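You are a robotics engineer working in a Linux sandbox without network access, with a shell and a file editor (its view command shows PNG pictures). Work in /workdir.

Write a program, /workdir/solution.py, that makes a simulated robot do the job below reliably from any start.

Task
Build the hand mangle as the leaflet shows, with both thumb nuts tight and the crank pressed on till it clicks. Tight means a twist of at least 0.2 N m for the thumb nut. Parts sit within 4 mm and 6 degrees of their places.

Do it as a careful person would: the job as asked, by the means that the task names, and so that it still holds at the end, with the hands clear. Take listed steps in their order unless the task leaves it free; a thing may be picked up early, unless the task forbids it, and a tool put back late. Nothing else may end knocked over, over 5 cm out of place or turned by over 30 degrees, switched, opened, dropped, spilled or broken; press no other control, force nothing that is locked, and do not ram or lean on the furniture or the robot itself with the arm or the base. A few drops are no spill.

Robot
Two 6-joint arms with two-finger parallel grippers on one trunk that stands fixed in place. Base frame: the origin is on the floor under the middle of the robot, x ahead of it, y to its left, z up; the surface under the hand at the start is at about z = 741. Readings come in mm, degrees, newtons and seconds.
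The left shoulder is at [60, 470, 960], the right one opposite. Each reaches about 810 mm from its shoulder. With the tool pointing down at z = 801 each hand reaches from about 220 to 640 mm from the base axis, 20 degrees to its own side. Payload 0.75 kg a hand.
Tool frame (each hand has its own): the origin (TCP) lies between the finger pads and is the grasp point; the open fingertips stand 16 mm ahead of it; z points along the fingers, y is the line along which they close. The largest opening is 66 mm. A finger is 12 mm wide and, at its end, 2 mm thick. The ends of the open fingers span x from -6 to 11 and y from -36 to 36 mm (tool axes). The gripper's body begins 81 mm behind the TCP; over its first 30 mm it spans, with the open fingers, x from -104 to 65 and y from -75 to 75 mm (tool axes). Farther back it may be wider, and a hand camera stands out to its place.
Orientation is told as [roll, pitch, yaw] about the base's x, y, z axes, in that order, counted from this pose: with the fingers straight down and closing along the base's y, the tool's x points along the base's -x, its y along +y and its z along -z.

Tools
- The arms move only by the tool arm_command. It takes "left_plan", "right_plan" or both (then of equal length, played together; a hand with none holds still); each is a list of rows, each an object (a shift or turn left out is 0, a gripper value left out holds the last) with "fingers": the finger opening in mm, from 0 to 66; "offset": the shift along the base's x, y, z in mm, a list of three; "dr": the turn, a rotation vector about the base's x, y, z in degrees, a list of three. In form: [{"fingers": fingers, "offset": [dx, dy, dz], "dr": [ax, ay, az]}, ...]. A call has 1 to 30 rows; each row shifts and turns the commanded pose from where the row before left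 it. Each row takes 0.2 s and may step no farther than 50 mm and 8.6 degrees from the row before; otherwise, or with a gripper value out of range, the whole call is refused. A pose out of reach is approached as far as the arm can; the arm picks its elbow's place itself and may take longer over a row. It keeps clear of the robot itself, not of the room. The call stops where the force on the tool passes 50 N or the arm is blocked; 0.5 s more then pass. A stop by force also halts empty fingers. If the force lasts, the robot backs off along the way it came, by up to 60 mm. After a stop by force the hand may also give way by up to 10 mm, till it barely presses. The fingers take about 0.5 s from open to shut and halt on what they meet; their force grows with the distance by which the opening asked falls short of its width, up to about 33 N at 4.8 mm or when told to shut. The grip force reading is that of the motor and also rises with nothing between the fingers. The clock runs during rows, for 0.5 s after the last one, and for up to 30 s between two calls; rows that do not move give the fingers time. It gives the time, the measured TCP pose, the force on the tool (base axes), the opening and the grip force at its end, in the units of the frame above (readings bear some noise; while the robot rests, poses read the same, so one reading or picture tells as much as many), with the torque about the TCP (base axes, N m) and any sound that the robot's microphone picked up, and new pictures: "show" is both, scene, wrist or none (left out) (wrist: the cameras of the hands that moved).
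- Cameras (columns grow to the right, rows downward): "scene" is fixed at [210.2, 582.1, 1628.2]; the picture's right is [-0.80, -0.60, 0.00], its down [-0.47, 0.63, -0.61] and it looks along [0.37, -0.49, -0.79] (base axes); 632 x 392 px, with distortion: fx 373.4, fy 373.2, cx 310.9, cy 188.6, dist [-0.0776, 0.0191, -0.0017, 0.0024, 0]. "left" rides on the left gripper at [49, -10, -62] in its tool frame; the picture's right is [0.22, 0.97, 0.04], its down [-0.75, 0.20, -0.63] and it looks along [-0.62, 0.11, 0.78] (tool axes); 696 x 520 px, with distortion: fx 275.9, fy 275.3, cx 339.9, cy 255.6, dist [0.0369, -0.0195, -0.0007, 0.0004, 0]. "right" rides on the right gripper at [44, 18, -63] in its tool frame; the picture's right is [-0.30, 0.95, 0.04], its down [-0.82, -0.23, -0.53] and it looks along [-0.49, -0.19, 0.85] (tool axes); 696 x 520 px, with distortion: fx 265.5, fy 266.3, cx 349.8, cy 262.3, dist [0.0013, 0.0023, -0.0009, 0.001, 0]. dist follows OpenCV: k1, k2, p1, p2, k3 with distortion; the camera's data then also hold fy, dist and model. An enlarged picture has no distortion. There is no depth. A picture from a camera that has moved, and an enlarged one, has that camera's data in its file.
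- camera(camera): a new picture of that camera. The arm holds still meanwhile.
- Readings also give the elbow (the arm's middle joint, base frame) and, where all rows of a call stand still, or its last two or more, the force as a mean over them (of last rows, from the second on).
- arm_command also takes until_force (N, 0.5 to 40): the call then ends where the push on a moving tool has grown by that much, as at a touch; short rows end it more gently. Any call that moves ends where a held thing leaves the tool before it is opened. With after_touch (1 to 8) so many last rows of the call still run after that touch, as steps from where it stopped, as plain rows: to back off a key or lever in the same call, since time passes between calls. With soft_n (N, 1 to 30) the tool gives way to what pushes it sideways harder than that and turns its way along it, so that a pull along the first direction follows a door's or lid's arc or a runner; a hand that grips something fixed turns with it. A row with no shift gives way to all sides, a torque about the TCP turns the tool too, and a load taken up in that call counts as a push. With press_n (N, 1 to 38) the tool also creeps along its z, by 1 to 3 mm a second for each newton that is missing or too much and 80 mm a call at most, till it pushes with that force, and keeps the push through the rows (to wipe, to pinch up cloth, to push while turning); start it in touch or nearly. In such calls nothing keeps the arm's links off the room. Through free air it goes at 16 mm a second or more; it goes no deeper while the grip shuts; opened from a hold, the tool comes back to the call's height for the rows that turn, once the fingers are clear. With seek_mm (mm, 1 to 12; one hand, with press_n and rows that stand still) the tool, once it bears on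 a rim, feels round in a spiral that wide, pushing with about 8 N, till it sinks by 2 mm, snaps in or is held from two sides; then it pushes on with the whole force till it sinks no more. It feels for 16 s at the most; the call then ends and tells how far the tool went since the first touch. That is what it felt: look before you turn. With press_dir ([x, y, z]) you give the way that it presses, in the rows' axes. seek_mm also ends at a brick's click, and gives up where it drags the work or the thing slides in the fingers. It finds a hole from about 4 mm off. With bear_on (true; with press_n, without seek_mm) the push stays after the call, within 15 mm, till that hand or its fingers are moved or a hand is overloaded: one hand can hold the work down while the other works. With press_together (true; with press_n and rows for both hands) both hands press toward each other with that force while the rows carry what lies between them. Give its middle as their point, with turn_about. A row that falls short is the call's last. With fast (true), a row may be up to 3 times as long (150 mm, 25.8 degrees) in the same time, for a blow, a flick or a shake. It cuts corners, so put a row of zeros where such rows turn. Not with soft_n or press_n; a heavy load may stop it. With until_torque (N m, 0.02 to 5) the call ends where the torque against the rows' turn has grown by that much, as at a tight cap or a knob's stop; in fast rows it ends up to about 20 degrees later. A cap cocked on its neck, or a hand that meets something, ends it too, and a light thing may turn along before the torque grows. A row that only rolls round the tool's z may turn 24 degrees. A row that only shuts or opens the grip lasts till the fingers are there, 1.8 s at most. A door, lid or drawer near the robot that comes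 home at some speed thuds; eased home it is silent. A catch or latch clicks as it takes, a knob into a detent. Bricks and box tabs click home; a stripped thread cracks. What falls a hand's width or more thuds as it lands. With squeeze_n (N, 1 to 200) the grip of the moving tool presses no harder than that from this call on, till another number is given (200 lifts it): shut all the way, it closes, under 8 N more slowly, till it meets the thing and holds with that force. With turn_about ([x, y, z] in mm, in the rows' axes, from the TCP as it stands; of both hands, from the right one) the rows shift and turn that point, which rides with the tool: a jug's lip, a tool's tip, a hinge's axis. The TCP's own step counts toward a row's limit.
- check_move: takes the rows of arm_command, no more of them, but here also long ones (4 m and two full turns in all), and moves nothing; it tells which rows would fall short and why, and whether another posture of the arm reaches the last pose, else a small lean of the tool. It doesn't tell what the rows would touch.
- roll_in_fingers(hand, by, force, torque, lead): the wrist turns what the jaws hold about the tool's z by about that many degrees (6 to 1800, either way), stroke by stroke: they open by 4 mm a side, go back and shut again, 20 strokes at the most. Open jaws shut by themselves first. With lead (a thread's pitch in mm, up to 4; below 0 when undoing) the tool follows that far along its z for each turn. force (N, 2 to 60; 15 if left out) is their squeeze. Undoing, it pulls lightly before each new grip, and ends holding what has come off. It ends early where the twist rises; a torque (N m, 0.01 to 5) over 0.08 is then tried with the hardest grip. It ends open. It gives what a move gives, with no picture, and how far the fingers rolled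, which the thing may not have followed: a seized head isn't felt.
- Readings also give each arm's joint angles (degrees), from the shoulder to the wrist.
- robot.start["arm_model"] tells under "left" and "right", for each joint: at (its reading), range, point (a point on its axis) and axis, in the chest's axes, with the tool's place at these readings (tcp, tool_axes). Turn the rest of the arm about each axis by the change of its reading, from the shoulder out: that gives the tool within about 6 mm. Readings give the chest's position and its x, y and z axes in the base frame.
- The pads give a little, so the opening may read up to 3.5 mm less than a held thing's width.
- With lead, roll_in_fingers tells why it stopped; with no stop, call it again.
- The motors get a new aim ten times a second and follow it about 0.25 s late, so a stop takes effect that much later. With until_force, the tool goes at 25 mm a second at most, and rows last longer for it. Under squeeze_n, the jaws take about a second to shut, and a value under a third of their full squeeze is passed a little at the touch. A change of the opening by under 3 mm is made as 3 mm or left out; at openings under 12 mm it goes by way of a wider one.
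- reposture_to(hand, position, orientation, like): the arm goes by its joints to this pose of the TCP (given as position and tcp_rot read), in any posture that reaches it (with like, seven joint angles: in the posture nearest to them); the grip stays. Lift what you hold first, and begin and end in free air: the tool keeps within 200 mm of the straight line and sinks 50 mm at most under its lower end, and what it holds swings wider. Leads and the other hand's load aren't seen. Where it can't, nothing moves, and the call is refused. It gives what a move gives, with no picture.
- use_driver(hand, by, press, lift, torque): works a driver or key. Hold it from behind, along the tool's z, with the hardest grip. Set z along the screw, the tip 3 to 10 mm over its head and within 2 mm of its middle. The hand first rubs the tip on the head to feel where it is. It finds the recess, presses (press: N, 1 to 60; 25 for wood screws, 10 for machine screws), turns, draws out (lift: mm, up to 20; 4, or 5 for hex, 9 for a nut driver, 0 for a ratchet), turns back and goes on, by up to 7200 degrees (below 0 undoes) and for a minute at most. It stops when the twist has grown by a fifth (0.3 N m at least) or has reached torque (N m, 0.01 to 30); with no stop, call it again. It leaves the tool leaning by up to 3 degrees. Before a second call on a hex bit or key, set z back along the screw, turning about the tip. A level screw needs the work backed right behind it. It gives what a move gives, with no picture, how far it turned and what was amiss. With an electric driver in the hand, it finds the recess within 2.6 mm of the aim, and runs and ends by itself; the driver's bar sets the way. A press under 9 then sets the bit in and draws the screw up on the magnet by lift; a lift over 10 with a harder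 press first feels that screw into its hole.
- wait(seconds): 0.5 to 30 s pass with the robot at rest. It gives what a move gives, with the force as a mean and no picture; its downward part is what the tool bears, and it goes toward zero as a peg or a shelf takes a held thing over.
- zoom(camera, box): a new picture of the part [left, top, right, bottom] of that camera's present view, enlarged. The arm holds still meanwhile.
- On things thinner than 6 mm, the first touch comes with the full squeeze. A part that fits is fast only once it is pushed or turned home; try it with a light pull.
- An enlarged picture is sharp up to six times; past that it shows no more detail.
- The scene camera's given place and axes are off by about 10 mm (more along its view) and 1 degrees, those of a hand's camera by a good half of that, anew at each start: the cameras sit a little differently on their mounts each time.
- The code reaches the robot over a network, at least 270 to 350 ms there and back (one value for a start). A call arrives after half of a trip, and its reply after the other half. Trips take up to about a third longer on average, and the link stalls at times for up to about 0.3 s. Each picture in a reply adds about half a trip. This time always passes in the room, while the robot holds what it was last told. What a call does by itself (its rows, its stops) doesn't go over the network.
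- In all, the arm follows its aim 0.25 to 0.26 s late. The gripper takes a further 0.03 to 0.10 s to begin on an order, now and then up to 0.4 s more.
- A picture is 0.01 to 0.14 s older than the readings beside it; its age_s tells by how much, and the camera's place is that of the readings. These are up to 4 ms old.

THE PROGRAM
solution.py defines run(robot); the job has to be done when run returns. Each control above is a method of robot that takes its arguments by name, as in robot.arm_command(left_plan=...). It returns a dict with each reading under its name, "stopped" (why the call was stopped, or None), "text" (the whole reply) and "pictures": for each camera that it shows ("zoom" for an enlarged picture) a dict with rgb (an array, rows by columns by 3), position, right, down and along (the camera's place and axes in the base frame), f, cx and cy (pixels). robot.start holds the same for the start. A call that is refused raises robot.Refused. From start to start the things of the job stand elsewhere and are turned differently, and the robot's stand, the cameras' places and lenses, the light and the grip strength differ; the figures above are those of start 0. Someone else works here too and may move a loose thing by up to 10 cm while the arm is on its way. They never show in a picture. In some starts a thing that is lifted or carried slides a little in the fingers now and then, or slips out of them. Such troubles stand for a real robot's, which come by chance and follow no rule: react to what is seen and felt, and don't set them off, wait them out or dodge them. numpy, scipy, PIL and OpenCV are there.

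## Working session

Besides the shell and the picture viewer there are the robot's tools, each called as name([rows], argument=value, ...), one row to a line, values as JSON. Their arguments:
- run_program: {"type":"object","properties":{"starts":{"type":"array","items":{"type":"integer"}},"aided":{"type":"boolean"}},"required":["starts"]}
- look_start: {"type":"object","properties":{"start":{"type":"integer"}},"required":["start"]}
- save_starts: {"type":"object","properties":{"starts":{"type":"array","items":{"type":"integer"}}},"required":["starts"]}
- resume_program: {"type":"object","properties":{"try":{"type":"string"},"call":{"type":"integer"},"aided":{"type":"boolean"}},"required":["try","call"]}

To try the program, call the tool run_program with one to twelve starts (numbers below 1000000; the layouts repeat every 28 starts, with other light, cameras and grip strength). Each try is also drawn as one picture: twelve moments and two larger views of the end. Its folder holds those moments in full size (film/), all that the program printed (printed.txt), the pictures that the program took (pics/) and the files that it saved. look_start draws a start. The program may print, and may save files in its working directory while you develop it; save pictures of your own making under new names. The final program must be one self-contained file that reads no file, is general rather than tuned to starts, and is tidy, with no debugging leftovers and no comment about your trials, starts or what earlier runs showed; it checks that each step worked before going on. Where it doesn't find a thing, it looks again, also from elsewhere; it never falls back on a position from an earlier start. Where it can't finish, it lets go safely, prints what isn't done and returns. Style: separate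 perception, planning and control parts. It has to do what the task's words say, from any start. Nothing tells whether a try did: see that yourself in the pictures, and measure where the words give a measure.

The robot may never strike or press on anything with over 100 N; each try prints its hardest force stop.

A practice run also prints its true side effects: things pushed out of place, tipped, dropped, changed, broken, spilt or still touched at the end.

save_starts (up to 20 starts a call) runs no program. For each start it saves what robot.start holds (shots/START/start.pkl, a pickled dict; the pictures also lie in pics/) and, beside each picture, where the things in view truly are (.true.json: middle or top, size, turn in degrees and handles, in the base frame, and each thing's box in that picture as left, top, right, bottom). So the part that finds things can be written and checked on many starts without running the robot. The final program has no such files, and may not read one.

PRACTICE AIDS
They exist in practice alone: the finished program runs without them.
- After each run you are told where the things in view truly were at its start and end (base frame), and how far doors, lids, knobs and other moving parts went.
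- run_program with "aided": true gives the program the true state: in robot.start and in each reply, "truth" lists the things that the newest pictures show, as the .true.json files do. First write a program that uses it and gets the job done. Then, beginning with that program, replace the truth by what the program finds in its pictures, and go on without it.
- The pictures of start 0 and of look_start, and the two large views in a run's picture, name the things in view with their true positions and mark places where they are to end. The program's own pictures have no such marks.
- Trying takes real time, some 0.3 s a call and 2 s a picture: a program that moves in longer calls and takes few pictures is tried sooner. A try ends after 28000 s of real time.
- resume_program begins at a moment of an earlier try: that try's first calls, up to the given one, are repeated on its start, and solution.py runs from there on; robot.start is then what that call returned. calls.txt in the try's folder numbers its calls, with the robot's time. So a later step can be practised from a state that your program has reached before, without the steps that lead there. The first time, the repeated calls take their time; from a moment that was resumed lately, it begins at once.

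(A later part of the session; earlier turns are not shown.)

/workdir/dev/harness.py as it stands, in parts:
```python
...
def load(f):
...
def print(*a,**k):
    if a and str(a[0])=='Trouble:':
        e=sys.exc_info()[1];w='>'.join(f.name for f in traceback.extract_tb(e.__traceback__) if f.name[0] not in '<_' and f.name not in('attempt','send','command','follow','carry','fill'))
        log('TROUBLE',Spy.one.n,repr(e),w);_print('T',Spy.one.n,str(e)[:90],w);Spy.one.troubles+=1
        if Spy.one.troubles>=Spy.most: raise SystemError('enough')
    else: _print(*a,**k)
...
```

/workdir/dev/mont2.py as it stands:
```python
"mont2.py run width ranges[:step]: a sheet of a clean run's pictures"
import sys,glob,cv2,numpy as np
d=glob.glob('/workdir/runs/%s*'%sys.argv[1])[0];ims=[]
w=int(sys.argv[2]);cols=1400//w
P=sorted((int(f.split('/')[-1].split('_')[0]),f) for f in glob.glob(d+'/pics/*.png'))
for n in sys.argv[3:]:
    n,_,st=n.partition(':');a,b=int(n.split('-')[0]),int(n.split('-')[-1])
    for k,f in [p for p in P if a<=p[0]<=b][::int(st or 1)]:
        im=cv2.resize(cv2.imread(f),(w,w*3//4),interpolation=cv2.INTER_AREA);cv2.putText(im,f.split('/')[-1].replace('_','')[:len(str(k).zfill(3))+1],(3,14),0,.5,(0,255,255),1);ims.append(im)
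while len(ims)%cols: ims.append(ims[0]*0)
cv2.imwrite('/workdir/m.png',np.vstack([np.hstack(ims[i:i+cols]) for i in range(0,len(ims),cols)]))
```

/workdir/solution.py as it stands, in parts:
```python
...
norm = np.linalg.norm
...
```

run_program(starts=[164,165,166,167,169,170,171,172,174,175,176,179])

```text
start 164: the program ran to its end; ended at 1899 s after 971 calls; force stops 0; side effects: none; picture: runs/067_start164/film.png
truly, at the start (base frame, mm): mangle base middle [508.0, -72.0, 784.0], turned -94.0 degrees; drip pan middle [571.0, 137.0, 751.0], turned 175.0 degrees; feed shelf middle [360.0, 96.0, 743.0], turned 165.0 degrees; top bar middle [504.0, 230.0, 748.0], turned 167.0 degrees; long axle roller middle [518.0, 363.0, 763.0], turned 82.0 degrees; short axle roller middle [505.0, 288.0, 763.0], turned 81.0 degrees; square post middle [549.0, -304.0, 839.0], turned -90.0 degrees; beech bearing middle [467.0, -272.0, 758.0], turned -133.0 degrees; red bearing middle [513.0, -432.0, 764.0], turned 169.0 degrees; black bearing middle [615.0, -427.0, 747.0], turned 32.0 degrees; pressure spring middle [366.0, -429.0, 755.0], turned 94.0 degrees; thick washer middle [326.0, -403.0, 751.0], turned 83.0 degrees; square post middle [539.0, -369.0, 839.0], turned -107.0 degrees; beech bearing middle [469.0, -341.0, 758.0], turned -129.0 degrees; red bearing middle [319.0, -532.0, 761.0], turned 159.0 degrees; black bearing middle [395.0, -328.0, 753.0], turned 173.0 degrees
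truly, at the end (base frame, mm): mangle base middle [395.0, -43.0, 784.0], turned -94.0 degrees; drip pan middle [400.0, -44.0, 757.0], turned 87.0 degrees; feed shelf middle [344.0, -40.0, 827.0], turned -94.0 degrees; top bar middle [428.0, -45.0, 916.0], turned 86.0 degrees; long axle roller middle [399.0, -54.0, 813.0], turned 177.0 degrees; short axle roller middle [401.0, -42.0, 857.0], turned 177.0 degrees; beech bearing middle [421.0, 74.0, 797.0], turned -95.0 degrees; red bearing middle [421.0, 74.0, 836.0], turned -96.0 degrees; black bearing middle [407.0, -160.0, 869.0], turned -94.0 degrees; pressure spring middle [422.0, -161.0, 895.0], turned -81.0 degrees; thick washer middle [435.0, 72.0, 925.0], turned -43.0 degrees; square post middle [421.0, -161.0, 845.0], turned 86.0 degrees; beech bearing middle [407.0, -160.0, 797.0], turned -93.0 degrees; red bearing middle [407.0, -160.0, 836.0], turned -94.0 degrees; black bearing middle [421.0, 74.0, 869.0], turned -95.0 degrees; pressure spring middle [435.0, 72.0, 895.0], turned 158.0 degrees
The mangle is built.

start 165: the program ran to its end; ended at 2324 s after 1194 calls; force stops 0; side effects: none; picture: runs/067_start165/film.png
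truly, at the start (base frame, mm): mangle base middle [528.0, 23.0, 786.0], turned -90.0 degrees; drip pan middle [365.0, 86.0, 747.0], turned -6.0 degrees; feed shelf middle [417.0, 255.0, 751.0], turned 175.0 degrees; top bar middle [530.0, 299.0, 750.0], turned 175.0 degrees; long axle roller middle [530.0, 461.0, 765.0], turned 85.0 degrees; short axle roller middle [521.0, 387.0, 765.0], turned 85.0 degrees; square post middle [599.0, -209.0, 841.0], turned -175.0 degrees; beech bearing middle [429.0, -508.0, 754.0], turned -153.0 degrees; red bearing middle [533.0, -200.0, 766.0], turned -121.0 degrees; black bearing middle [494.0, -273.0, 755.0], turned 27.0 degrees; pressure spring middle [444.0, -335.0, 757.0], turned -148.0 degrees; thick washer middle [386.0, -324.0, 753.0], turned 59.0 degrees; square post middle [581.0, -249.0, 841.0], turned -90.0 degrees; beech bearing middle [492.0, -382.0, 760.0], turned 66.0 degrees; red bearing middle [422.0, -179.0, 766.0], turned 79.0 degrees; black bearing middle [269.0, -349.0, 749.0], turned -12.0 degrees
truly, at the end (base frame, mm): mangle base middle [456.0, 49.0, 786.0], turned -96.0 degrees; drip pan middle [462.0, 50.0, 759.0], turned -96.0 degrees; feed shelf middle [406.0, 54.0, 829.0], turned -96.0 degrees; top bar middle [489.0, 46.0, 918.0], turned 84.0 degrees; long axle roller middle [459.0, 35.0, 815.0], turned 174.0 degrees; short axle roller middle [462.0, 50.0, 859.0], turned 174.0 degrees; beech bearing middle [462.0, -70.0, 799.0], turned -95.0 degrees; red bearing middle [462.0, -69.0, 838.0], turned -98.0 degrees; black bearing middle [488.0, 164.0, 871.0], turned -100.0 degrees; pressure spring middle [501.0, 161.0, 897.0], turned -27.0 degrees; square post middle [476.0, -71.0, 847.0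], turned -96.0 degrees; red bearing middle [488.0, 164.0, 838.0], turned -100.0 degrees; black bearing middle [462.0, -69.0, 871.0], turned -98.0 degrees; pressure spring middle [476.0, -70.0, 897.0], turned -157.0 degrees; mangle crank middle [442.0, -132.0, 788.0], turned -6.0 degrees
Trouble: the fingers are held up on their way round the base
Trouble: stopped in row 4 (right hand): the arm was blocked (hand on something outside); the commanded pose is now the measured one
Trouble: stopped in row 4 (right hand): the arm was blocked (hand on something outside); the commanded pose is now the measured one
The mangle is built.

start 166: the program ran to its end; ended at 1950 s after 991 calls; force stops 0; side effects: none; picture: runs/067_start166/film.png
truly, at the start (base frame, mm): mangle base middle [562.0, -8.0, 779.0], turned -83.0 degrees; drip pan middle [634.0, 202.0, 747.0], turned 158.0 degrees; feed shelf middle [391.0, 81.0, 738.0], turned 30.0 degrees; top bar middle [573.0, 286.0, 744.0], turned 162.0 degrees; long axle roller middle [602.0, 425.0, 759.0], turned 78.0 degrees; short axle roller middle [584.0, 352.0, 759.0], turned 78.0 degrees; square post middle [558.0, -244.0, 834.0], turned -71.0 degrees; beech bearing middle [401.0, -77.0, 747.0], turned -34.0 degrees; red bearing middle [487.0, -280.0, 759.0], turned 89.0 degrees; black bearing middle [419.0, -409.0, 748.0], turned -109.0 degrees; pressure spring middle [401.0, -347.0, 751.0], turned -124.0 degrees; thick washer middle [357.0, -328.0, 747.0], turned 65.0 degrees; square post middle [571.0, -306.0, 834.0], turned 160.0 degrees; beech bearing middle [372.0, -498.0, 747.0], turned -111.0 degrees; red bearing middle [328.0, -61.0, 753.0], turned -103.0 degrees; black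 bearing middle [625.0, -367.0, 745.0], turned 108.0 degrees
truly, at the end (base frame, mm): mangle base middle [439.0, 30.0, 779.0], turned -84.0 degrees; drip pan middle [445.0, 29.0, 753.0], turned 97.0 degrees; feed shelf middle [390.0, 24.0, 822.0], turned 97.0 degrees; top bar middle [472.0, 35.0, 911.0], turned 97.0 degrees; long axle roller middle [446.0, 17.0, 808.0], turned 7.0 degrees; short axle roller middle [446.0, 31.0, 853.0], turned 7.0 degrees; beech bearing middle [444.0, 149.0, 792.0], turned -86.0 degrees; red bearing middle [472.0, -84.0, 831.0], turned -83.0 degrees; black bearing middle [472.0, -84.0, 865.0], turned -83.0 degrees; pressure spring middle [486.0, -82.0, 890.0], turned -82.0 degrees; beech bearing middle [472.0, -84.0, 792.0], turned -83.0 degrees; red bearing middle [445.0, 150.0, 831.0], turned -85.0 degrees; black bearing middle [445.0, 150.0, 865.0], turned -85.0 degrees; pressure spring middle [459.0, 150.0, 890.0], turned 76.0 degrees; thumb nut middle [487.0, -81.0, 931.0], turned -140.0 degrees; thumb nut middle [459.0, 151.0, 931.0], turned -114.0 degrees
The mangle is built.

start 167: the program ran to its end; ended at 2884 s after 1412 calls; force stops 0; side effects: none; picture: runs/067_start167/film.png
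truly, at the start (base frame, mm): mangle base middle [545.0, -98.0, 791.0], turned -101.0 degrees; drip pan middle [651.0, 95.0, 758.0], turned 172.0 degrees; feed shelf middle [421.0, 54.0, 754.0], turned -91.0 degrees; top bar middle [554.0, 175.0, 755.0], turned 169.0 degrees; long axle roller middle [614.0, 315.0, 770.0], turned 85.0 degrees; short axle roller middle [584.0, 246.0, 770.0], turned 82.0 degrees; square post middle [566.0, -352.0, 846.0], turned 71.0 degrees; beech bearing middle [496.0, -306.0, 765.0], turned -164.0 degrees; red bearing middle [457.0, -377.0, 770.0], turned -123.0 degrees; black bearing middle [445.0, -641.0, 754.0], turned -171.0 degrees; pressure spring middle [372.0, -444.0, 762.0], turned -168.0 degrees; thick washer middle [334.0, -424.0, 758.0], turned 64.0 degrees; square post middle [520.0, -415.0, 846.0], turned 60.0 degrees; beech bearing middle [303.0, -557.0, 759.0], turned -56.0 degrees; red bearing middle [381.0, -105.0, 764.0], turned -174.0 degrees; black bearing middle [323.0, -267.0, 760.0], turned 47.0 degrees
truly, at the end (base frame, mm): mangle base middle [405.0, -61.0, 791.0], turned -106.0 degrees; drip pan middle [412.0, -62.0, 764.0], turned -106.0 degrees; feed shelf middle [357.0, -47.0, 834.0], turned 74.0 degrees; top bar middle [437.0, -69.0, 923.0], turned 74.0 degrees; long axle roller middle [407.0, -76.0, 820.0], turned 164.0 degrees; short axle roller middle [411.0, -61.0, 864.0], turned 164.0 degrees; square post middle [469.0, 43.0, 852.0], turned 164.0 degrees; beech bearing middle [456.0, 48.0, 804.0], turned -109.0 degrees; red bearing middle [391.0, -179.0, 842.0], turned -106.0 degrees; black bearing middle [391.0, -178.0, 876.0], turned -106.0 degrees; pressure spring middle [470.0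, 44.0, 902.0], turned 164.0 degrees; thick washer middle [469.0, 44.0, 932.0], turned -51.0 degrees; square post middle [405.0, -182.0, 852.0], turned 74.0 degrees; beech bearing middle [391.0, -178.0, 804.0], turned -106.0 degrees; red bearing middle [456.0, 48.0, 842.0], turned -109.0 degrees; black bearing middle [456.0, 48.0, 876.0], turned -109.0 degrees
Trouble: the left camera doesn't show the base in its place
Trouble: stopped in row 11 (left hand): the held thing left the tool; the commanded pose is now the measured one
Trouble: stopped in row 10 (left hand): the held thing left the tool; the commanded pose is now the measured one
Trouble: the drip pan doesn't sit in its place
Trouble: the red bearing has moved in the fingers
Trouble: the left camera doesn't show the short axle roller in its place
Trouble: stopped in row 5 (left hand): the held thing left the tool; the commanded pose is now the measured one
Trouble: the crank doesn't click on
Trouble: no hand can turn the crank
Trouble: no hand can turn the crank
Trouble: no hand can turn the crank
Trouble: no hand can turn the crank
The mangle is built.

start 169: the program ran to its end; ended at 2703 s after 1305 calls; force stops 0; side effects: none; picture: runs/067_start169/film.png
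truly, at the start (base frame, mm): mangle base middle [594.0, 32.0, 784.0], turned -111.0 degrees; drip pan middle [681.0, 245.0, 751.0], turned -177.0 degrees; feed shelf middle [457.0, 186.0, 748.0], turned -105.0 degrees; top bar middle [605.0, 312.0, 748.0], turned -175.0 degrees; long axle roller middle [577.0, 380.0, 763.0], turned -87.0 degrees; short axle roller middle [587.0, 456.0, 763.0], turned -87.0 degrees; square post middle [673.0, -230.0, 839.0], turned 86.0 degrees; beech bearing middle [473.0, 57.0, 752.0], turned -148.0 degrees; red bearing middle [577.0, -299.0, 763.0], turned -169.0 degrees; black bearing middle [636.0, -521.0, 747.0], turned 159.0 degrees; pressure spring middle [516.0, -309.0, 755.0], turned -6.0 degrees; thick washer middle [445.0, -313.0, 751.0], turned 67.0 degrees; square post middle [659.0, -294.0, 839.0], turned 69.0 degrees; beech bearing middle [701.0, -402.0, 755.0], turned 85.0 degrees; red bearing middle [604.0, -192.0, 763.0], turned -122.0 degrees; black bearing middle [438.0, -35.0, 747.0], turned 120.0 degrees
truly, at the end (base frame, mm): mangle base middle [471.0, 35.0, 784.0], turned -100.0 degrees; drip pan middle [477.0, 33.0, 757.0], turned 80.0 degrees; feed shelf middle [423.0, 43.0, 827.0], turned -100.0 degrees; top bar middle [504.0, 30.0, 916.0], turned 80.0 degrees; long axle roller middle [474.0, 20.0, 813.0], turned 170.0 degrees; short axle roller middle [478.0, 36.0, 857.0], turned 170.0 degrees; beech bearing middle [510.0, 148.0, 797.0], turned -102.0 degrees; red bearing middle [470.0, -83.0, 835.0], turned -100.0 degrees; black bearing middle [470.0, -83.0, 869.0], turned -101.0 degrees; pressure spring middle [483.0, -85.0, 895.0], turned 100.0 degrees; thick washer middle [524.0, 146.0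, 925.0], turned -118.0 degrees; beech bearing middle [470.0, -84.0, 797.0], turned -100.0 degrees; red bearing middle [511.0, 148.0, 835.0], turned -101.0 degrees; black bearing middle [511.0, 148.0, 869.0], turned -102.0 degrees; pressure spring middle [524.0, 145.0, 895.0], turned 159.0 degrees; thumb nut middle [524.0, 145.0, 935.0], turned 121.0 degrees
Trouble: the right camera doesn't show the square post in its place
Trouble: stopped in row 5 (left hand): the held thing left the tool; the commanded pose is now the measured one
Trouble: stopped in row 4 (left hand): the held thing left the tool; the commanded pose is now the measured one
The mangle is built.

start 170: the program ran to its end; ended at 2040 s after 1043 calls; force stops 0; side effects: none; picture: runs/067_start170/film.png
truly, at the start (base frame, mm): mangle base middle [539.0, -49.0, 789.0], turned -99.0 degrees; drip pan middle [596.0, 171.0, 757.0], turned 175.0 degrees; feed shelf middle [367.0, 31.0, 748.0], turned 154.0 degrees; top bar middle [512.0, 233.0, 754.0], turned 176.0 degrees; long axle roller middle [529.0, 393.0, 769.0], turned 85.0 degrees; short axle roller middle [521.0, 318.0, 769.0], turned 85.0 degrees; square post middle [552.0, -264.0, 844.0], turned 88.0 degrees; beech bearing middle [681.0, -395.0, 757.0], turned -162.0 degrees; red bearing middle [463.0, -319.0, 769.0], turned 58.0 degrees; black bearing middle [469.0, -234.0, 758.0], turned 104.0 degrees; pressure spring middle [360.0, -325.0, 761.0], turned 144.0 degrees; thick washer middle [366.0, -383.0, 757.0], turned -93.0 degrees; square post middle [548.0, -315.0, 844.0], turned 79.0 degrees; beech bearing middle [418.0, -577.0, 757.0], turned 28.0 degrees; red bearing middle [328.0, -127.0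, 763.0], turned 148.0 degrees; black bearing middle [398.0, -110.0, 752.0], turned -167.0 degrees
truly, at the end (base frame, mm): mangle base middle [415.0, -20.0, 789.0], turned -99.0 degrees; drip pan middle [420.0, -22.0, 763.0], turned 81.0 degrees; feed shelf middle [365.0, -12.0, 832.0], turned 81.0 degrees; top bar middle [447.0, -23.0, 921.0], turned 81.0 degrees; long axle roller middle [417.0, -34.0, 818.0], turned 171.0 degrees; short axle roller middle [420.0, -19.0, 863.0], turned -8.0 degrees; beech bearing middle [451.0, 95.0, 802.0], turned -103.0 degrees; red bearing middle [416.0, -137.0, 841.0], turned -99.0 degrees; black bearing middle [416.0, -136.0, 875.0], turned -101.0 degrees; pressure spring middle [430.0, -139.0, 900.0], turned -161.0 degrees; square post middle [430.0, -139.0, 851.0], turned 171.0 degrees; beech bearing middle [416.0, -138.0, 802.0], turned -99.0 degrees; red bearing middle [451.0, 95.0, 841.0], turned -102.0 degrees; black bearing middle [451.0, 94.0, 875.0], turned -102.0 degrees; thick washer middle [429.0, -139.0, 930.0], turned 15.0 degrees; thumb nut middle [465.0, 92.0, 941.0], turned 150.0 degrees
Trouble: the right camera doesn't show the beech bearing in its place
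Trouble: stopped in row 5 (right hand): the held thing left the tool; the commanded pose is now the measured one
Trouble: the right camera doesn't show the red bearing in its place
Trouble: stopped in row 1 (right hand): the held thing left the tool; the commanded pose is now the measured one
The mangle is built.

start 171: the program ran to its end; ended at 2132 s after 1014 calls; force stops 0; side effects: none; picture: runs/067_start171/film.png
truly, at the start (base frame, mm): mangle base middle [547.0, -62.0, 782.0], turned -91.0 degrees; drip pan middle [351.0, 16.0, 744.0], turned -46.0 degrees; feed shelf middle [364.0, 205.0, 747.0], turned 171.0 degrees; top bar middle [431.0, 256.0, 747.0], turned 170.0 degrees; long axle roller middle [450.0, 328.0, 762.0], turned 89.0 degrees; short axle roller middle [453.0, 403.0, 762.0], turned 89.0 degrees; square post middle [645.0, -261.0, 837.0], turned -92.0 degrees; beech bearing middle [720.0, -464.0, 754.0], turned 113.0 degrees; red bearing middle [580.0, -315.0, 762.0], turned 78.0 degrees; black bearing middle [419.0, -138.0, 745.0], turned 7.0 degrees; pressure spring middle [518.0, -392.0, 754.0], turned 43.0 degrees; thick washer middle [456.0, -413.0, 750.0], turned -82.0 degrees; square post middle [652.0, -326.0, 837.0], turned -75.0 degrees; beech bearing middle [331.0, -329.0, 750.0], turned -166.0 degrees; red bearing middle [351.0, -126.0, 756.0], turned 177.0 degrees; black bearing middle [474.0, -337.0, 751.0], turned -143.0 degrees
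truly, at the end (base frame, mm): mangle base middle [425.0, -16.0, 782.0], turned -92.0 degrees; drip pan middle [430.0, -15.0, 756.0], turned -92.0 degrees; feed shelf middle [376.0, -14.0, 825.0], turned 88.0 degrees; top bar middle [458.0, -16.0, 914.0], turned -92.0 degrees; long axle roller middle [430.0, -29.0, 811.0], turned -2.0 degrees; short axle roller middle [431.0, -13.0, 856.0], turned -1.0 degrees; beech bearing middle [441.0, -133.0, 795.0], turned -92.0 degrees; red bearing middle [441.0, -133.0, 834.0], turned -92.0 degrees; black bearing middle [448.0, 102.0, 868.0], turned -94.0 degrees; pressure spring middle [455.0, -133.0, 893.0], turned 178.0 degrees; thick washer middle [462.0, 102.0, 923.0], turned 90.0 degrees; square post middle [455.0, -133.0, 844.0], turned -93.0 degrees; beech bearing middle [448.0, 102.0, 795.0], turned -94.0 degrees; red bearing middle [448.0, 102.0, 834.0], turned -95.0 degrees; black bearing middle [442.0, -131.0, 868.0], turned -96.0 degrees; pressure spring middle [462.0, 100.0, 893.0], turned 42.0 degrees
Trouble: Singular matrix
Trouble: no hand gets a useful hold of the washer
Trouble: Singular matrix
The mangle is built.

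start 172: the program ran to its end; ended at 2217 s after 1093 calls; force stops 0; side effects: none; picture: runs/067_start172/film.png
truly, at the start (base frame, mm): mangle base middle [513.0, -31.0, 789.0], turned -100.0 degrees; drip pan middle [558.0, 193.0, 757.0], turned 167.0 degrees; feed shelf middle [391.0, 196.0, 754.0], turned -179.0 degrees; top bar middle [479.0, 263.0, 754.0], turned -175.0 degrees; long axle roller middle [487.0, 332.0, 769.0], turned 90.0 degrees; short axle roller middle [488.0, 407.0, 769.0], turned 90.0 degrees; square post middle [594.0, -250.0, 844.0], turned 98.0 degrees; beech bearing middle [496.0, -558.0, 757.0], turned -103.0 degrees; red bearing middle [519.0, -327.0, 769.0], turned 76.0 degrees; black bearing middle [404.0, -518.0, 752.0], turned 32.0 degrees; pressure spring middle [349.0, -321.0, 761.0], turned 35.0 degrees; thick washer middle [386.0, -373.0, 757.0], turned -95.0 degrees; square post middle [593.0, -315.0, 844.0], turned 89.0 degrees; beech bearing middle [763.0, -413.0, 757.0], turned 56.0 degrees; red bearing middle [327.0, -128.0, 763.0], turned -130.0 degrees; black bearing middle [278.0, -241.0, 752.0], turned 169.0 degrees
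truly, at the end (base frame, mm): mangle base middle [433.0, -13.0, 789.0], turned -98.0 degrees; drip pan middle [440.0, -15.0, 763.0], turned 82.0 degrees; feed shelf middle [384.0, -6.0, 832.0], turned -98.0 degrees; top bar middle [466.0, -17.0, 921.0], turned 82.0 degrees; long axle roller middle [435.0, -28.0, 818.0], turned 172.0 degrees; short axle roller middle [439.0, -12.0, 863.0], turned 172.0 degrees; beech bearing middle [436.0, -132.0, 802.0], turned -98.0 degrees; red bearing middle [436.0, -131.0, 841.0], turned -98.0 degrees; black bearing middle [436.0, -131.0, 875.0], turned -98.0 degrees; pressure spring middle [482.0, 99.0, 900.0], turned -36.0 degrees; thick washer middle [481.0, 99.0, 930.0], turned -19.0 degrees; beech bearing middle [468.0, 102.0, 802.0], turned -98.0 degrees; red bearing middle [468.0, 102.0, 841.0], turned -99.0 degrees; black bearing middle [468.0, 101.0, 875.0], turned -99.0 degrees; pressure spring middle [450.0, -133.0, 900.0], turned 72.0 degrees; thick washer middle [449.0, -133.0, 930.0], turned -31.0 degrees
Trouble: stopped in row 17 (left hand): the held thing left the tool; the commanded pose is now the measured one
Trouble: the right camera doesn't show the beech bearing in its place
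Trouble: stopped in row 4 (left hand): the held thing left the tool; the commanded pose is now the measured one
Trouble: stopped in row 1 (right hand): the held thing left the tool; the commanded pose is now the measured one
The mangle is built.

start 174: the program ran to its end; ended at 2688 s after 1304 calls; force stops 0; side effects: none; picture: runs/067_start174/film.png
truly, at the start (base frame, mm): mangle base middle [513.0, 15.0, 789.0], turned -99.0 degrees; drip pan middle [554.0, 240.0, 757.0], turned -178.0 degrees; feed shelf middle [311.0, 158.0, 752.0], turned -75.0 degrees; top bar middle [469.0, 317.0, 754.0], turned 180.0 degrees; long axle roller middle [461.0, 451.0, 769.0], turned 92.0 degrees; short axle roller middle [462.0, 376.0, 769.0], turned 92.0 degrees; square post middle [622.0, -194.0, 844.0], turned -169.0 degrees; beech bearing middle [476.0, -498.0, 757.0], turned 80.0 degrees; red bearing middle [541.0, -279.0, 769.0], turned -112.0 degrees; black bearing middle [432.0, -273.0, 758.0], turned -80.0 degrees; pressure spring middle [483.0, -319.0, 761.0], turned -160.0 degrees; thick washer middle [424.0, -334.0, 757.0], turned -87.0 degrees; square post middle [626.0, -259.0, 844.0], turned -6.0 degrees; beech bearing middle [607.0, -481.0, 757.0], turned -68.0 degrees; red bearing middle [595.0, -356.0, 769.0], turned 45.0 degrees; black bearing middle [330.0, -186.0, 758.0], turned -138.0 degrees
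truly, at the end (base frame, mm): mangle base middle [434.0, 33.0, 789.0], turned -96.0 degrees; drip pan middle [439.0, 32.0, 763.0], turned 84.0 degrees; feed shelf middle [385.0, 37.0, 832.0], turned 84.0 degrees; top bar middle [467.0, 30.0, 921.0], turned 84.0 degrees; long axle roller middle [439.0, 21.0, 819.0], turned -5.0 degrees; short axle roller middle [440.0, 32.0, 863.0], turned 175.0 degrees; beech bearing middle [442.0, -86.0, 802.0], turned -95.0 degrees; red bearing middle [465.0, 149.0, 841.0], turned -100.0 degrees; black bearing middle [442.0, -85.0, 875.0], turned -96.0 degrees; pressure spring middle [456.0, -87.0, 900.0], turned 82.0 degrees; beech bearing middle [465.0, 148.0, 802.0], turned -99.0 degrees; red bearing middle [442.0, -85.0, 841.0], turned -96.0 degrees; black bearing middle [465.0, 148.0, 875.0], turned -99.0 degrees; thick washer middle [456.0, -88.0, 930.0], turned 140.0 degrees; thumb nut middle [479.0, 146.0, 941.0], turned 51.0 degrees; thumb nut middle [456.0, -87.0, 941.0], turned 8.0 degrees
Trouble: stopped in row 6 (left hand): the held thing left the tool; the commanded pose is now the measured one
Trouble: stopped in row 5 (left hand): the held thing left the tool; the commanded pose is now the measured one
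Trouble: the right camera doesn't show the black bearing in its place
Trouble: the washer doesn't go into its place
Trouble: no hand gets a useful hold of the washer
Trouble: the crank doesn't click on
The mangle is built.

start 175: the program ran to its end; ended at 2925 s after 1371 calls; force stops 0; side effects: none; picture: runs/067_start175/film.png
truly, at the start (base frame, mm): mangle base middle [533.0, 42.0, 796.0], turned -103.0 degrees; drip pan middle [611.0, 295.0, 764.0], turned 173.0 degrees; feed shelf middle [390.0, 194.0, 755.0], turned 21.0 degrees; top bar middle [542.0, 371.0, 761.0], turned -1.0 degrees; long axle roller middle [539.0, 433.0, 776.0], turned -94.0 degrees; short axle roller middle [546.0, 508.0, 776.0], turned -94.0 degrees; square post middle [592.0, -183.0, 851.0], turned 4.0 degrees; beech bearing middle [340.0, -40.0, 764.0], turned -43.0 degrees; red bearing middle [530.0, -216.0, 776.0], turned -92.0 degrees; black bearing middle [635.0, -79.0, 759.0], turned -24.0 degrees; pressure spring middle [470.0, -278.0, 768.0], turned -21.0 degrees; thick washer middle [402.0, -288.0, 764.0], turned -90.0 degrees; square post middle [614.0, -249.0, 851.0], turned 1.0 degrees; beech bearing middle [768.0, -255.0, 764.0], turned 90.0 degrees; red bearing middle [335.0, -333.0, 776.0], turned 94.0 degrees; black bearing middle [399.0, -459.0, 759.0], turned 111.0 degrees
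truly, at the end (base frame, mm): mangle base middle [464.0, 52.0, 796.0], turned -105.0 degrees; drip pan middle [470.0, 49.0, 770.0], turned 75.0 degrees; feed shelf middle [416.0, 66.0, 839.0], turned -105.0 degrees; top bar middle [498.0, 45.0, 928.0], turned -105.0 degrees; long axle roller middle [467.0, 39.0, 826.0], turned -15.0 degrees; short axle roller middle [471.0, 52.0, 870.0], turned -15.0 degrees; beech bearing middle [514.0, 161.0, 809.0], turned -105.0 degrees; red bearing middle [514.0, 161.0, 848.0], turned -105.0 degrees; black bearing middle [514.0, 161.0, 882.0], turned -105.0 degrees; pressure spring middle [527.0, 157.0, 907.0], turned 122.0 degrees; thick washer middle [527.0, 158.0, 938.0], turned 21.0 degrees; thumb nut middle [468.0, -68.0, 948.0], turned -59.0 degrees; thumb nut middle [528.0, 157.0, 948.0], turned 162.0 degrees; mangle crank middle [430.0, -124.0, 800.0], turned -15.0 degrees
Trouble: the left camera doesn't show the thumb nut in its place
Trouble: the square post has moved in the fingers
Trouble: stopped in row 5 (left hand): the held thing left the tool; the commanded pose is now the measured one
Trouble: no hand gets a useful hold of the washer
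Trouble: no hand gets a useful hold of the washer
The mangle is built.

start 176: the program ran to its end; ended at 1916 s after 1037 calls; force stops 0; side effects: none; picture: runs/067_start176/film.png
truly, at the start (base frame, mm): mangle base middle [482.0, -149.0, 779.0], turned -108.0 degrees; drip pan middle [589.0, 72.0, 747.0], turned 170.0 degrees; feed shelf middle [396.0, 74.0, 744.0], turned -45.0 degrees; top bar middle [517.0, 152.0, 744.0], turned 173.0 degrees; long axle roller middle [557.0, 296.0, 759.0], turned 80.0 degrees; short axle roller middle [543.0, 222.0, 759.0], turned 80.0 degrees; square post middle [552.0, -390.0, 834.0], turned 70.0 degrees; beech bearing middle [455.0, -344.0, 753.0], turned 96.0 degrees; red bearing middle [434.0, -420.0, 759.0], turned -112.0 degrees; black bearing middle [214.0, -464.0, 748.0], turned 158.0 degrees; pressure spring middle [348.0, -483.0, 751.0], turned -5.0 degrees; thick washer middle [314.0, -442.0, 747.0], turned -116.0 degrees; square post middle [529.0, -451.0, 834.0], turned 70.0 degrees; beech bearing middle [522.0, -612.0, 751.0], turned 132.0 degrees; red bearing middle [606.0, -148.0, 753.0], turned -36.0 degrees; black bearing middle [322.0, -609.0, 742.0], turned 159.0 degrees
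truly, at the end (base frame, mm): mangle base middle [375.0, -94.0, 779.0], turned -96.0 degrees; drip pan middle [381.0, -94.0, 753.0], turned 83.0 degrees; feed shelf middle [325.0, -88.0, 822.0], turned 84.0 degrees; top bar middle [409.0, -97.0, 911.0], turned -96.0 degrees; long axle roller middle [379.0, -108.0, 808.0], turned 174.0 degrees; short axle roller middle [381.0, -94.0, 853.0], turned -6.0 degrees; beech bearing middle [407.0, 21.0, 792.0], turned -98.0 degrees; red bearing middle [381.0, -212.0, 831.0], turned -95.0 degrees; black bearing middle [407.0, 21.0, 865.0], turned -98.0 degrees; pressure spring middle [396.0, -213.0, 890.0], turned 178.0 degrees; square post middle [395.0, -213.0, 841.0], turned -6.0 degrees; beech bearing middle [381.0, -212.0, 792.0], turned -96.0 degrees; red bearing middle [407.0, 21.0, 831.0], turned -98.0 degrees; black bearing middle [381.0, -212.0, 865.0], turned -94.0 degrees; pressure spring middle [421.0, 19.0, 890.0], turned -73.0 degrees; thick washer middle [395.0, -213.0, 920.0], turned 106.0 degrees
The mangle is built.

start 179: the program ran to its end; ended at 2352 s after 1189 calls; force stops 0; side effects: none; picture: runs/067_start179/film.png
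truly, at the start (base frame, mm): mangle base middle [584.0, -58.0, 789.0], turned -107.0 degrees; drip pan middle [630.0, 167.0, 756.0], turned 176.0 degrees; feed shelf middle [385.0, 25.0, 748.0], turned 59.0 degrees; top bar middle [542.0, 235.0, 753.0], turned 180.0 degrees; long axle roller middle [559.0, 388.0, 768.0], turned 86.0 degrees; short axle roller middle [552.0, 313.0, 768.0], turned 86.0 degrees; square post middle [615.0, -265.0, 844.0], turned 5.0 degrees; beech bearing middle [521.0, -276.0, 763.0], turned 94.0 degrees; red bearing middle [349.0, -387.0, 769.0], turned -172.0 degrees; black bearing middle [528.0, -601.0, 752.0], turned -75.0 degrees; pressure spring middle [485.0, -379.0, 760.0], turned -63.0 degrees; thick washer middle [417.0, -405.0, 756.0], turned -77.0 degrees; square post middle [591.0, -332.0, 844.0], turned -87.0 degrees; beech bearing middle [527.0, -333.0, 763.0], turned -91.0 degrees; red bearing middle [460.0, -236.0, 768.0], turned -174.0 degrees; black bearing middle [754.0, -448.0, 752.0], turned -119.0 degrees
truly, at the end (base frame, mm): mangle base middle [441.0, -22.0, 789.0], turned -91.0 degrees; drip pan middle [447.0, -23.0, 762.0], turned 89.0 degrees; feed shelf middle [390.0, -22.0, 832.0], turned -91.0 degrees; top bar middle [474.0, -21.0, 921.0], turned 89.0 degrees; long axle roller middle [446.0, -33.0, 818.0], turned 179.0 degrees; short axle roller middle [446.0, -22.0, 863.0], turned -1.0 degrees; beech bearing middle [461.0, 96.0, 802.0], turned -95.0 degrees; red bearing middle [458.0, -138.0, 841.0], turned -90.0 degrees; black bearing middle [458.0, -138.0, 874.0], turned -90.0 degrees; pressure spring middle [472.0, -139.0, 900.0], turned -24.0 degrees; square post middle [472.0, -139.0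, 851.0], turned -91.0 degrees; beech bearing middle [458.0, -139.0, 802.0], turned -90.0 degrees; red bearing middle [462.0, 96.0, 841.0], turned -95.0 degrees; black bearing middle [461.0, 97.0, 874.0], turned -94.0 degrees; thumb nut middle [476.0, 96.0, 941.0], turned -154.0 degrees; mangle crank middle [444.0, -200.0, 791.0], turned 0.0 degrees
Trouble: the top bar doesn't go into its place
Trouble: stopped in row 4 (right hand): the arm was blocked; the commanded pose is now the measured one
Trouble: stopped in row 4 (right hand): the arm was blocked; the commanded pose is now the measured one
Trouble: the right camera doesn't show the crank in its place
The mangle is built.
```

```bash
cd /workdir; cmp solution.py runs/067_start179/solution.py && echo same; ls runs/067_start167/film; python - <<'E'
import cv2,glob,numpy as np
ims=[]
for s in (164,165,166,167,169,170,171,172,174,175,176,179):
    im=cv2.imread(f'/workdir/runs/067_start{s}/film.png')
    fs=sorted(f for f in glob.glob(f'/workdir/runs/067_start{s}/film/*') if f.endswith(('png','jpg')))
    fs=[f for f in fs if f.split('/')[-1][0].isdigit()] or fs
    im=cv2.imread(fs[-1]);h,w=im.shape[:2]
    c=im[int(.28*h):int(.70*h),int(.36*w):int(.66*w)]
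    c=cv2.resize(c,(480,420),interpolation=cv2.INTER_CUBIC);cv2.putText(c,str(s),(5,22),0,.8,(0,255,255),2);ims.append(c)
print(fs[-1],h,w)
cv2.imwrite('/workdir/m1.png',np.vstack([np.hstack(ims[i:i+4]) for i in (0,4,8)]))
E
for s in 164 165 166 167 169 170 171 172 174 175 176 179; do echo $s slips $(grep -c "left the tool\|slipped out" runs/067_start$s/printed.txt) blocked $(grep -c "blocked" runs/067_start$s/printed.txt); done; python dev/mont2.py 067_start167 350 1340-1412:3
```

```text
same
00_0s.png
01_55s.png
02_165s.png
03_269s.png
04_416s.png
05_653s.png
06_1001s.png
07_1233s.png
08_1519s.png
09_1871s.png
10_2425s.png
11_2884s.png
/workdir/runs/067_start179/film/11_2352s.png 400 640
164 slips 0 blocked 0
165 slips 0 blocked 2
166 slips 0 blocked 0
167 slips 3 blocked 0
169 slips 2 blocked 0
170 slips 2 blocked 0
171 slips 0 blocked 0
172 slips 3 blocked 0
174 slips 2 blocked 0
175 slips 1 blocked 0
176 slips 0 blocked 0
179 slips 0 blocked 2
```

View /workdir/m1.png

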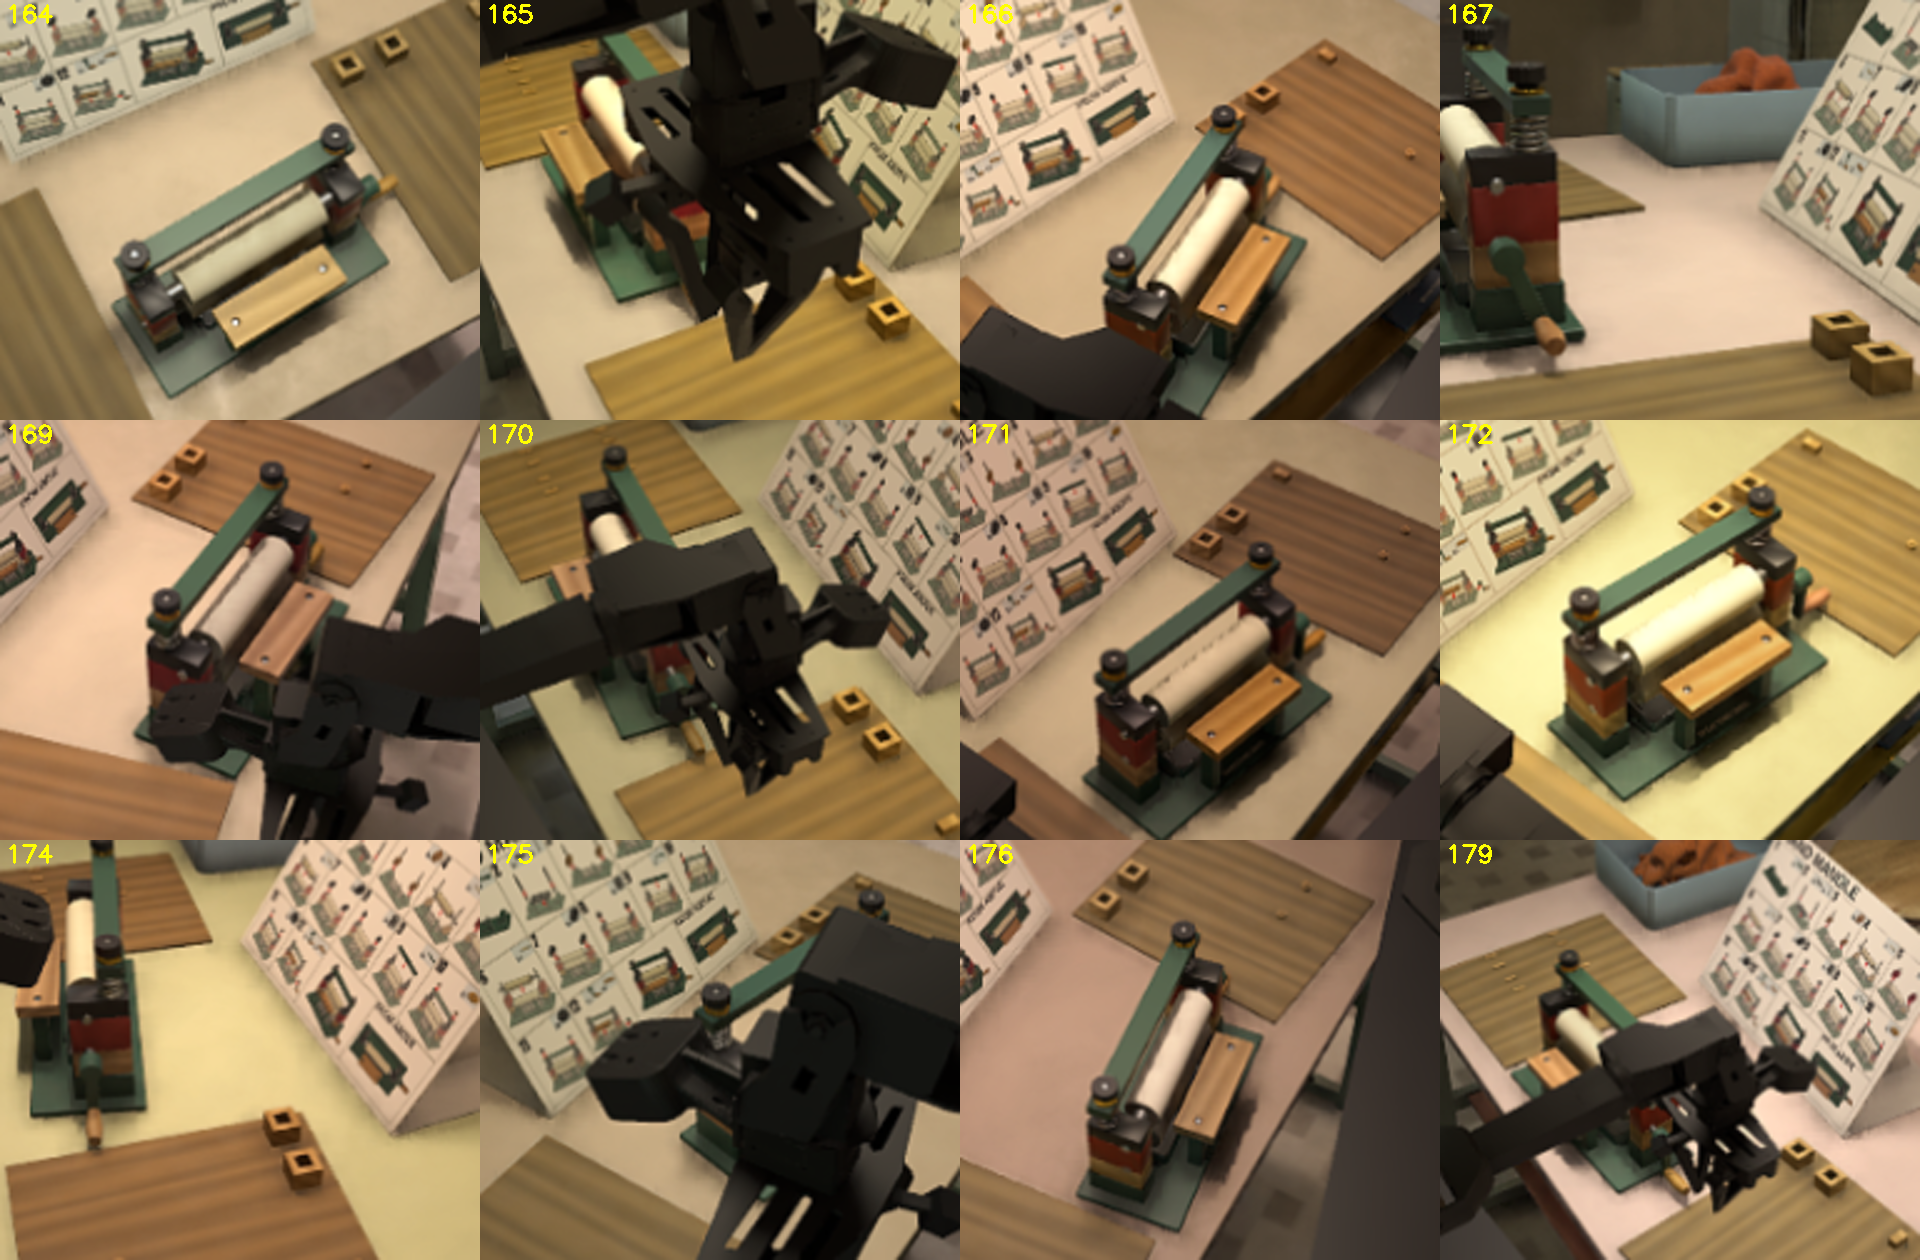

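View /workdir/m.png

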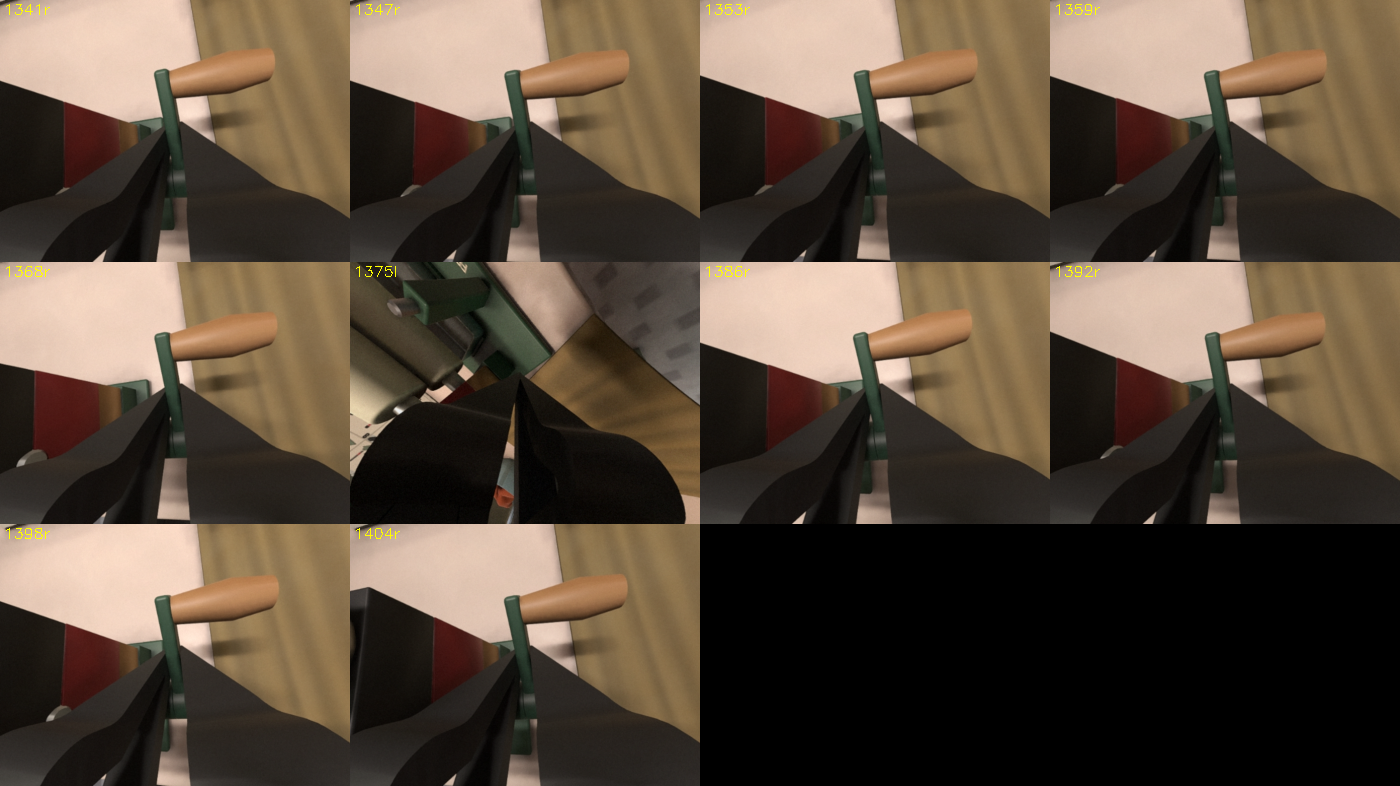

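```bash
cd /workdir; python - <<'E'
import cv2,glob,json,numpy as np
ims=[]
def add(s,k,f):
    im=cv2.resize(cv2.imread(f[:-4]+'png'),(348,260),interpolation=cv2.INTER_AREA);cv2.putText(im,f'{s} #{k}',(3,16),0,.55,(0,255,255),2);ims.append(im)
def pics(s): return [(k,f,np.array(json.load(open(f))['position'])) for k,f in sorted((int(f.split('/')[-1].split('_')[0]),f) for f in glob.glob(f'/workdir/runs/067_start{s}/pics/*right.json'))]
for s,nut in ((165,(476,-71,938)),(170,(429,-139,941)),(179,(472,-139,941))):
    P=[p for p in pics(s) if np.linalg.norm(p[2]-nut)<160 and p[2][2]>nut[2]+30]
    runs=np.split(np.arange(len(P)),np.flatnonzero(np.diff([p[0] for p in P])>9)+1)
    best=max([r for r in runs if len(r)>8],key=lambda r:r[-1])
    for i in best[[0,len(best)//2,-2,-1]]: add(s,*P[i][:2])
for s in (165,179):
    P=pics(s)
    for i,p in enumerate(P):
        if p[0]>50 and p[2][2]>1090 and p[2][1]<-470 and p[2][0]<350 and P[i+1][2][1]<-520:
            print(s,'survey at',p[0]);add(s,*P[i-2][:2]);add(s,*P[i-1][:2])
while len(ims)%4: ims.append(ims[0]*0)
cv2.imwrite('m1.png',np.vstack([np.hstack(ims[i:i+4]) for i in range(0,len(ims),4)]))
E
grep -n -i "start [0-9]\|trial\|debug\|truth\|open(" solution.py | head; grep -n "^import\|^from" solution.py
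```

```text
165 survey at 1130
179 survey at 1100
179 survey at 1142
9:import itertools
10:from collections import Counter
11:from contextlib import contextmanager
12:from copy import copy
13:from dataclasses import dataclass, replace
14:from functools import cached_property, lru_cache
16:import cv2
17:import numpy as np
18:from scipy.linalg import block_diag
19:from scipy.spatial import ConvexHull
20:from scipy.spatial.transform import Rotation
```

View /workdir/m1.png

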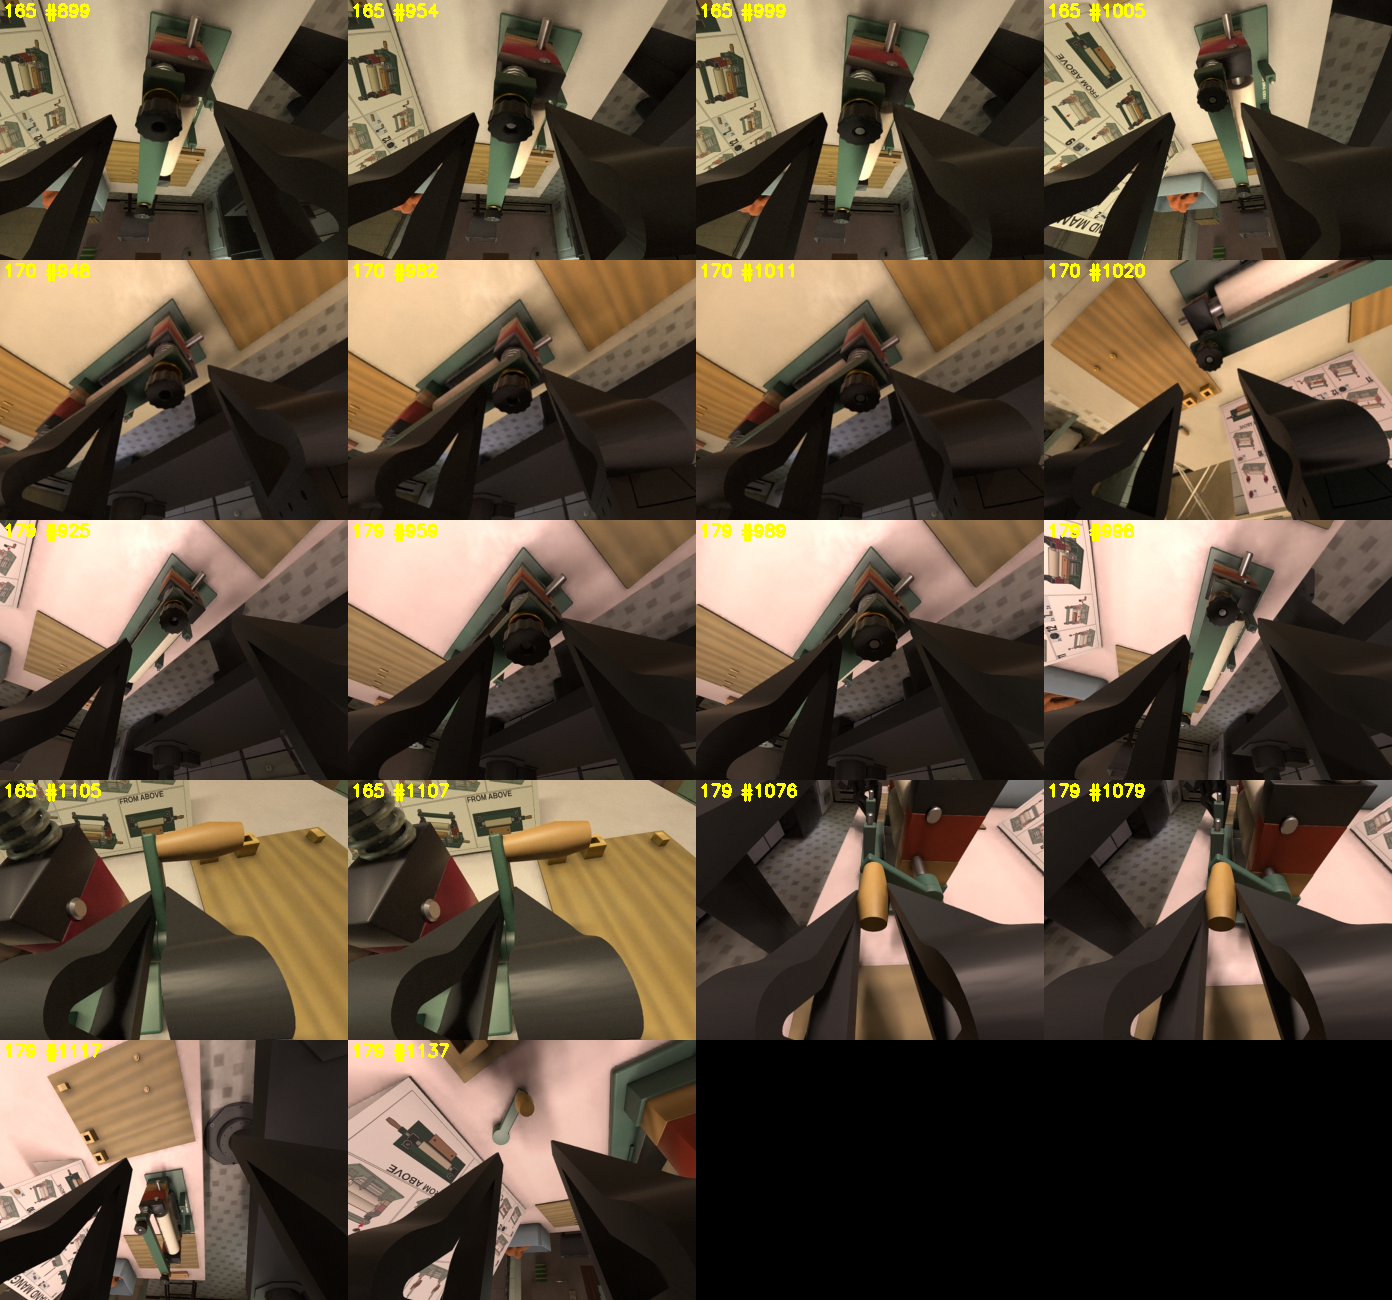

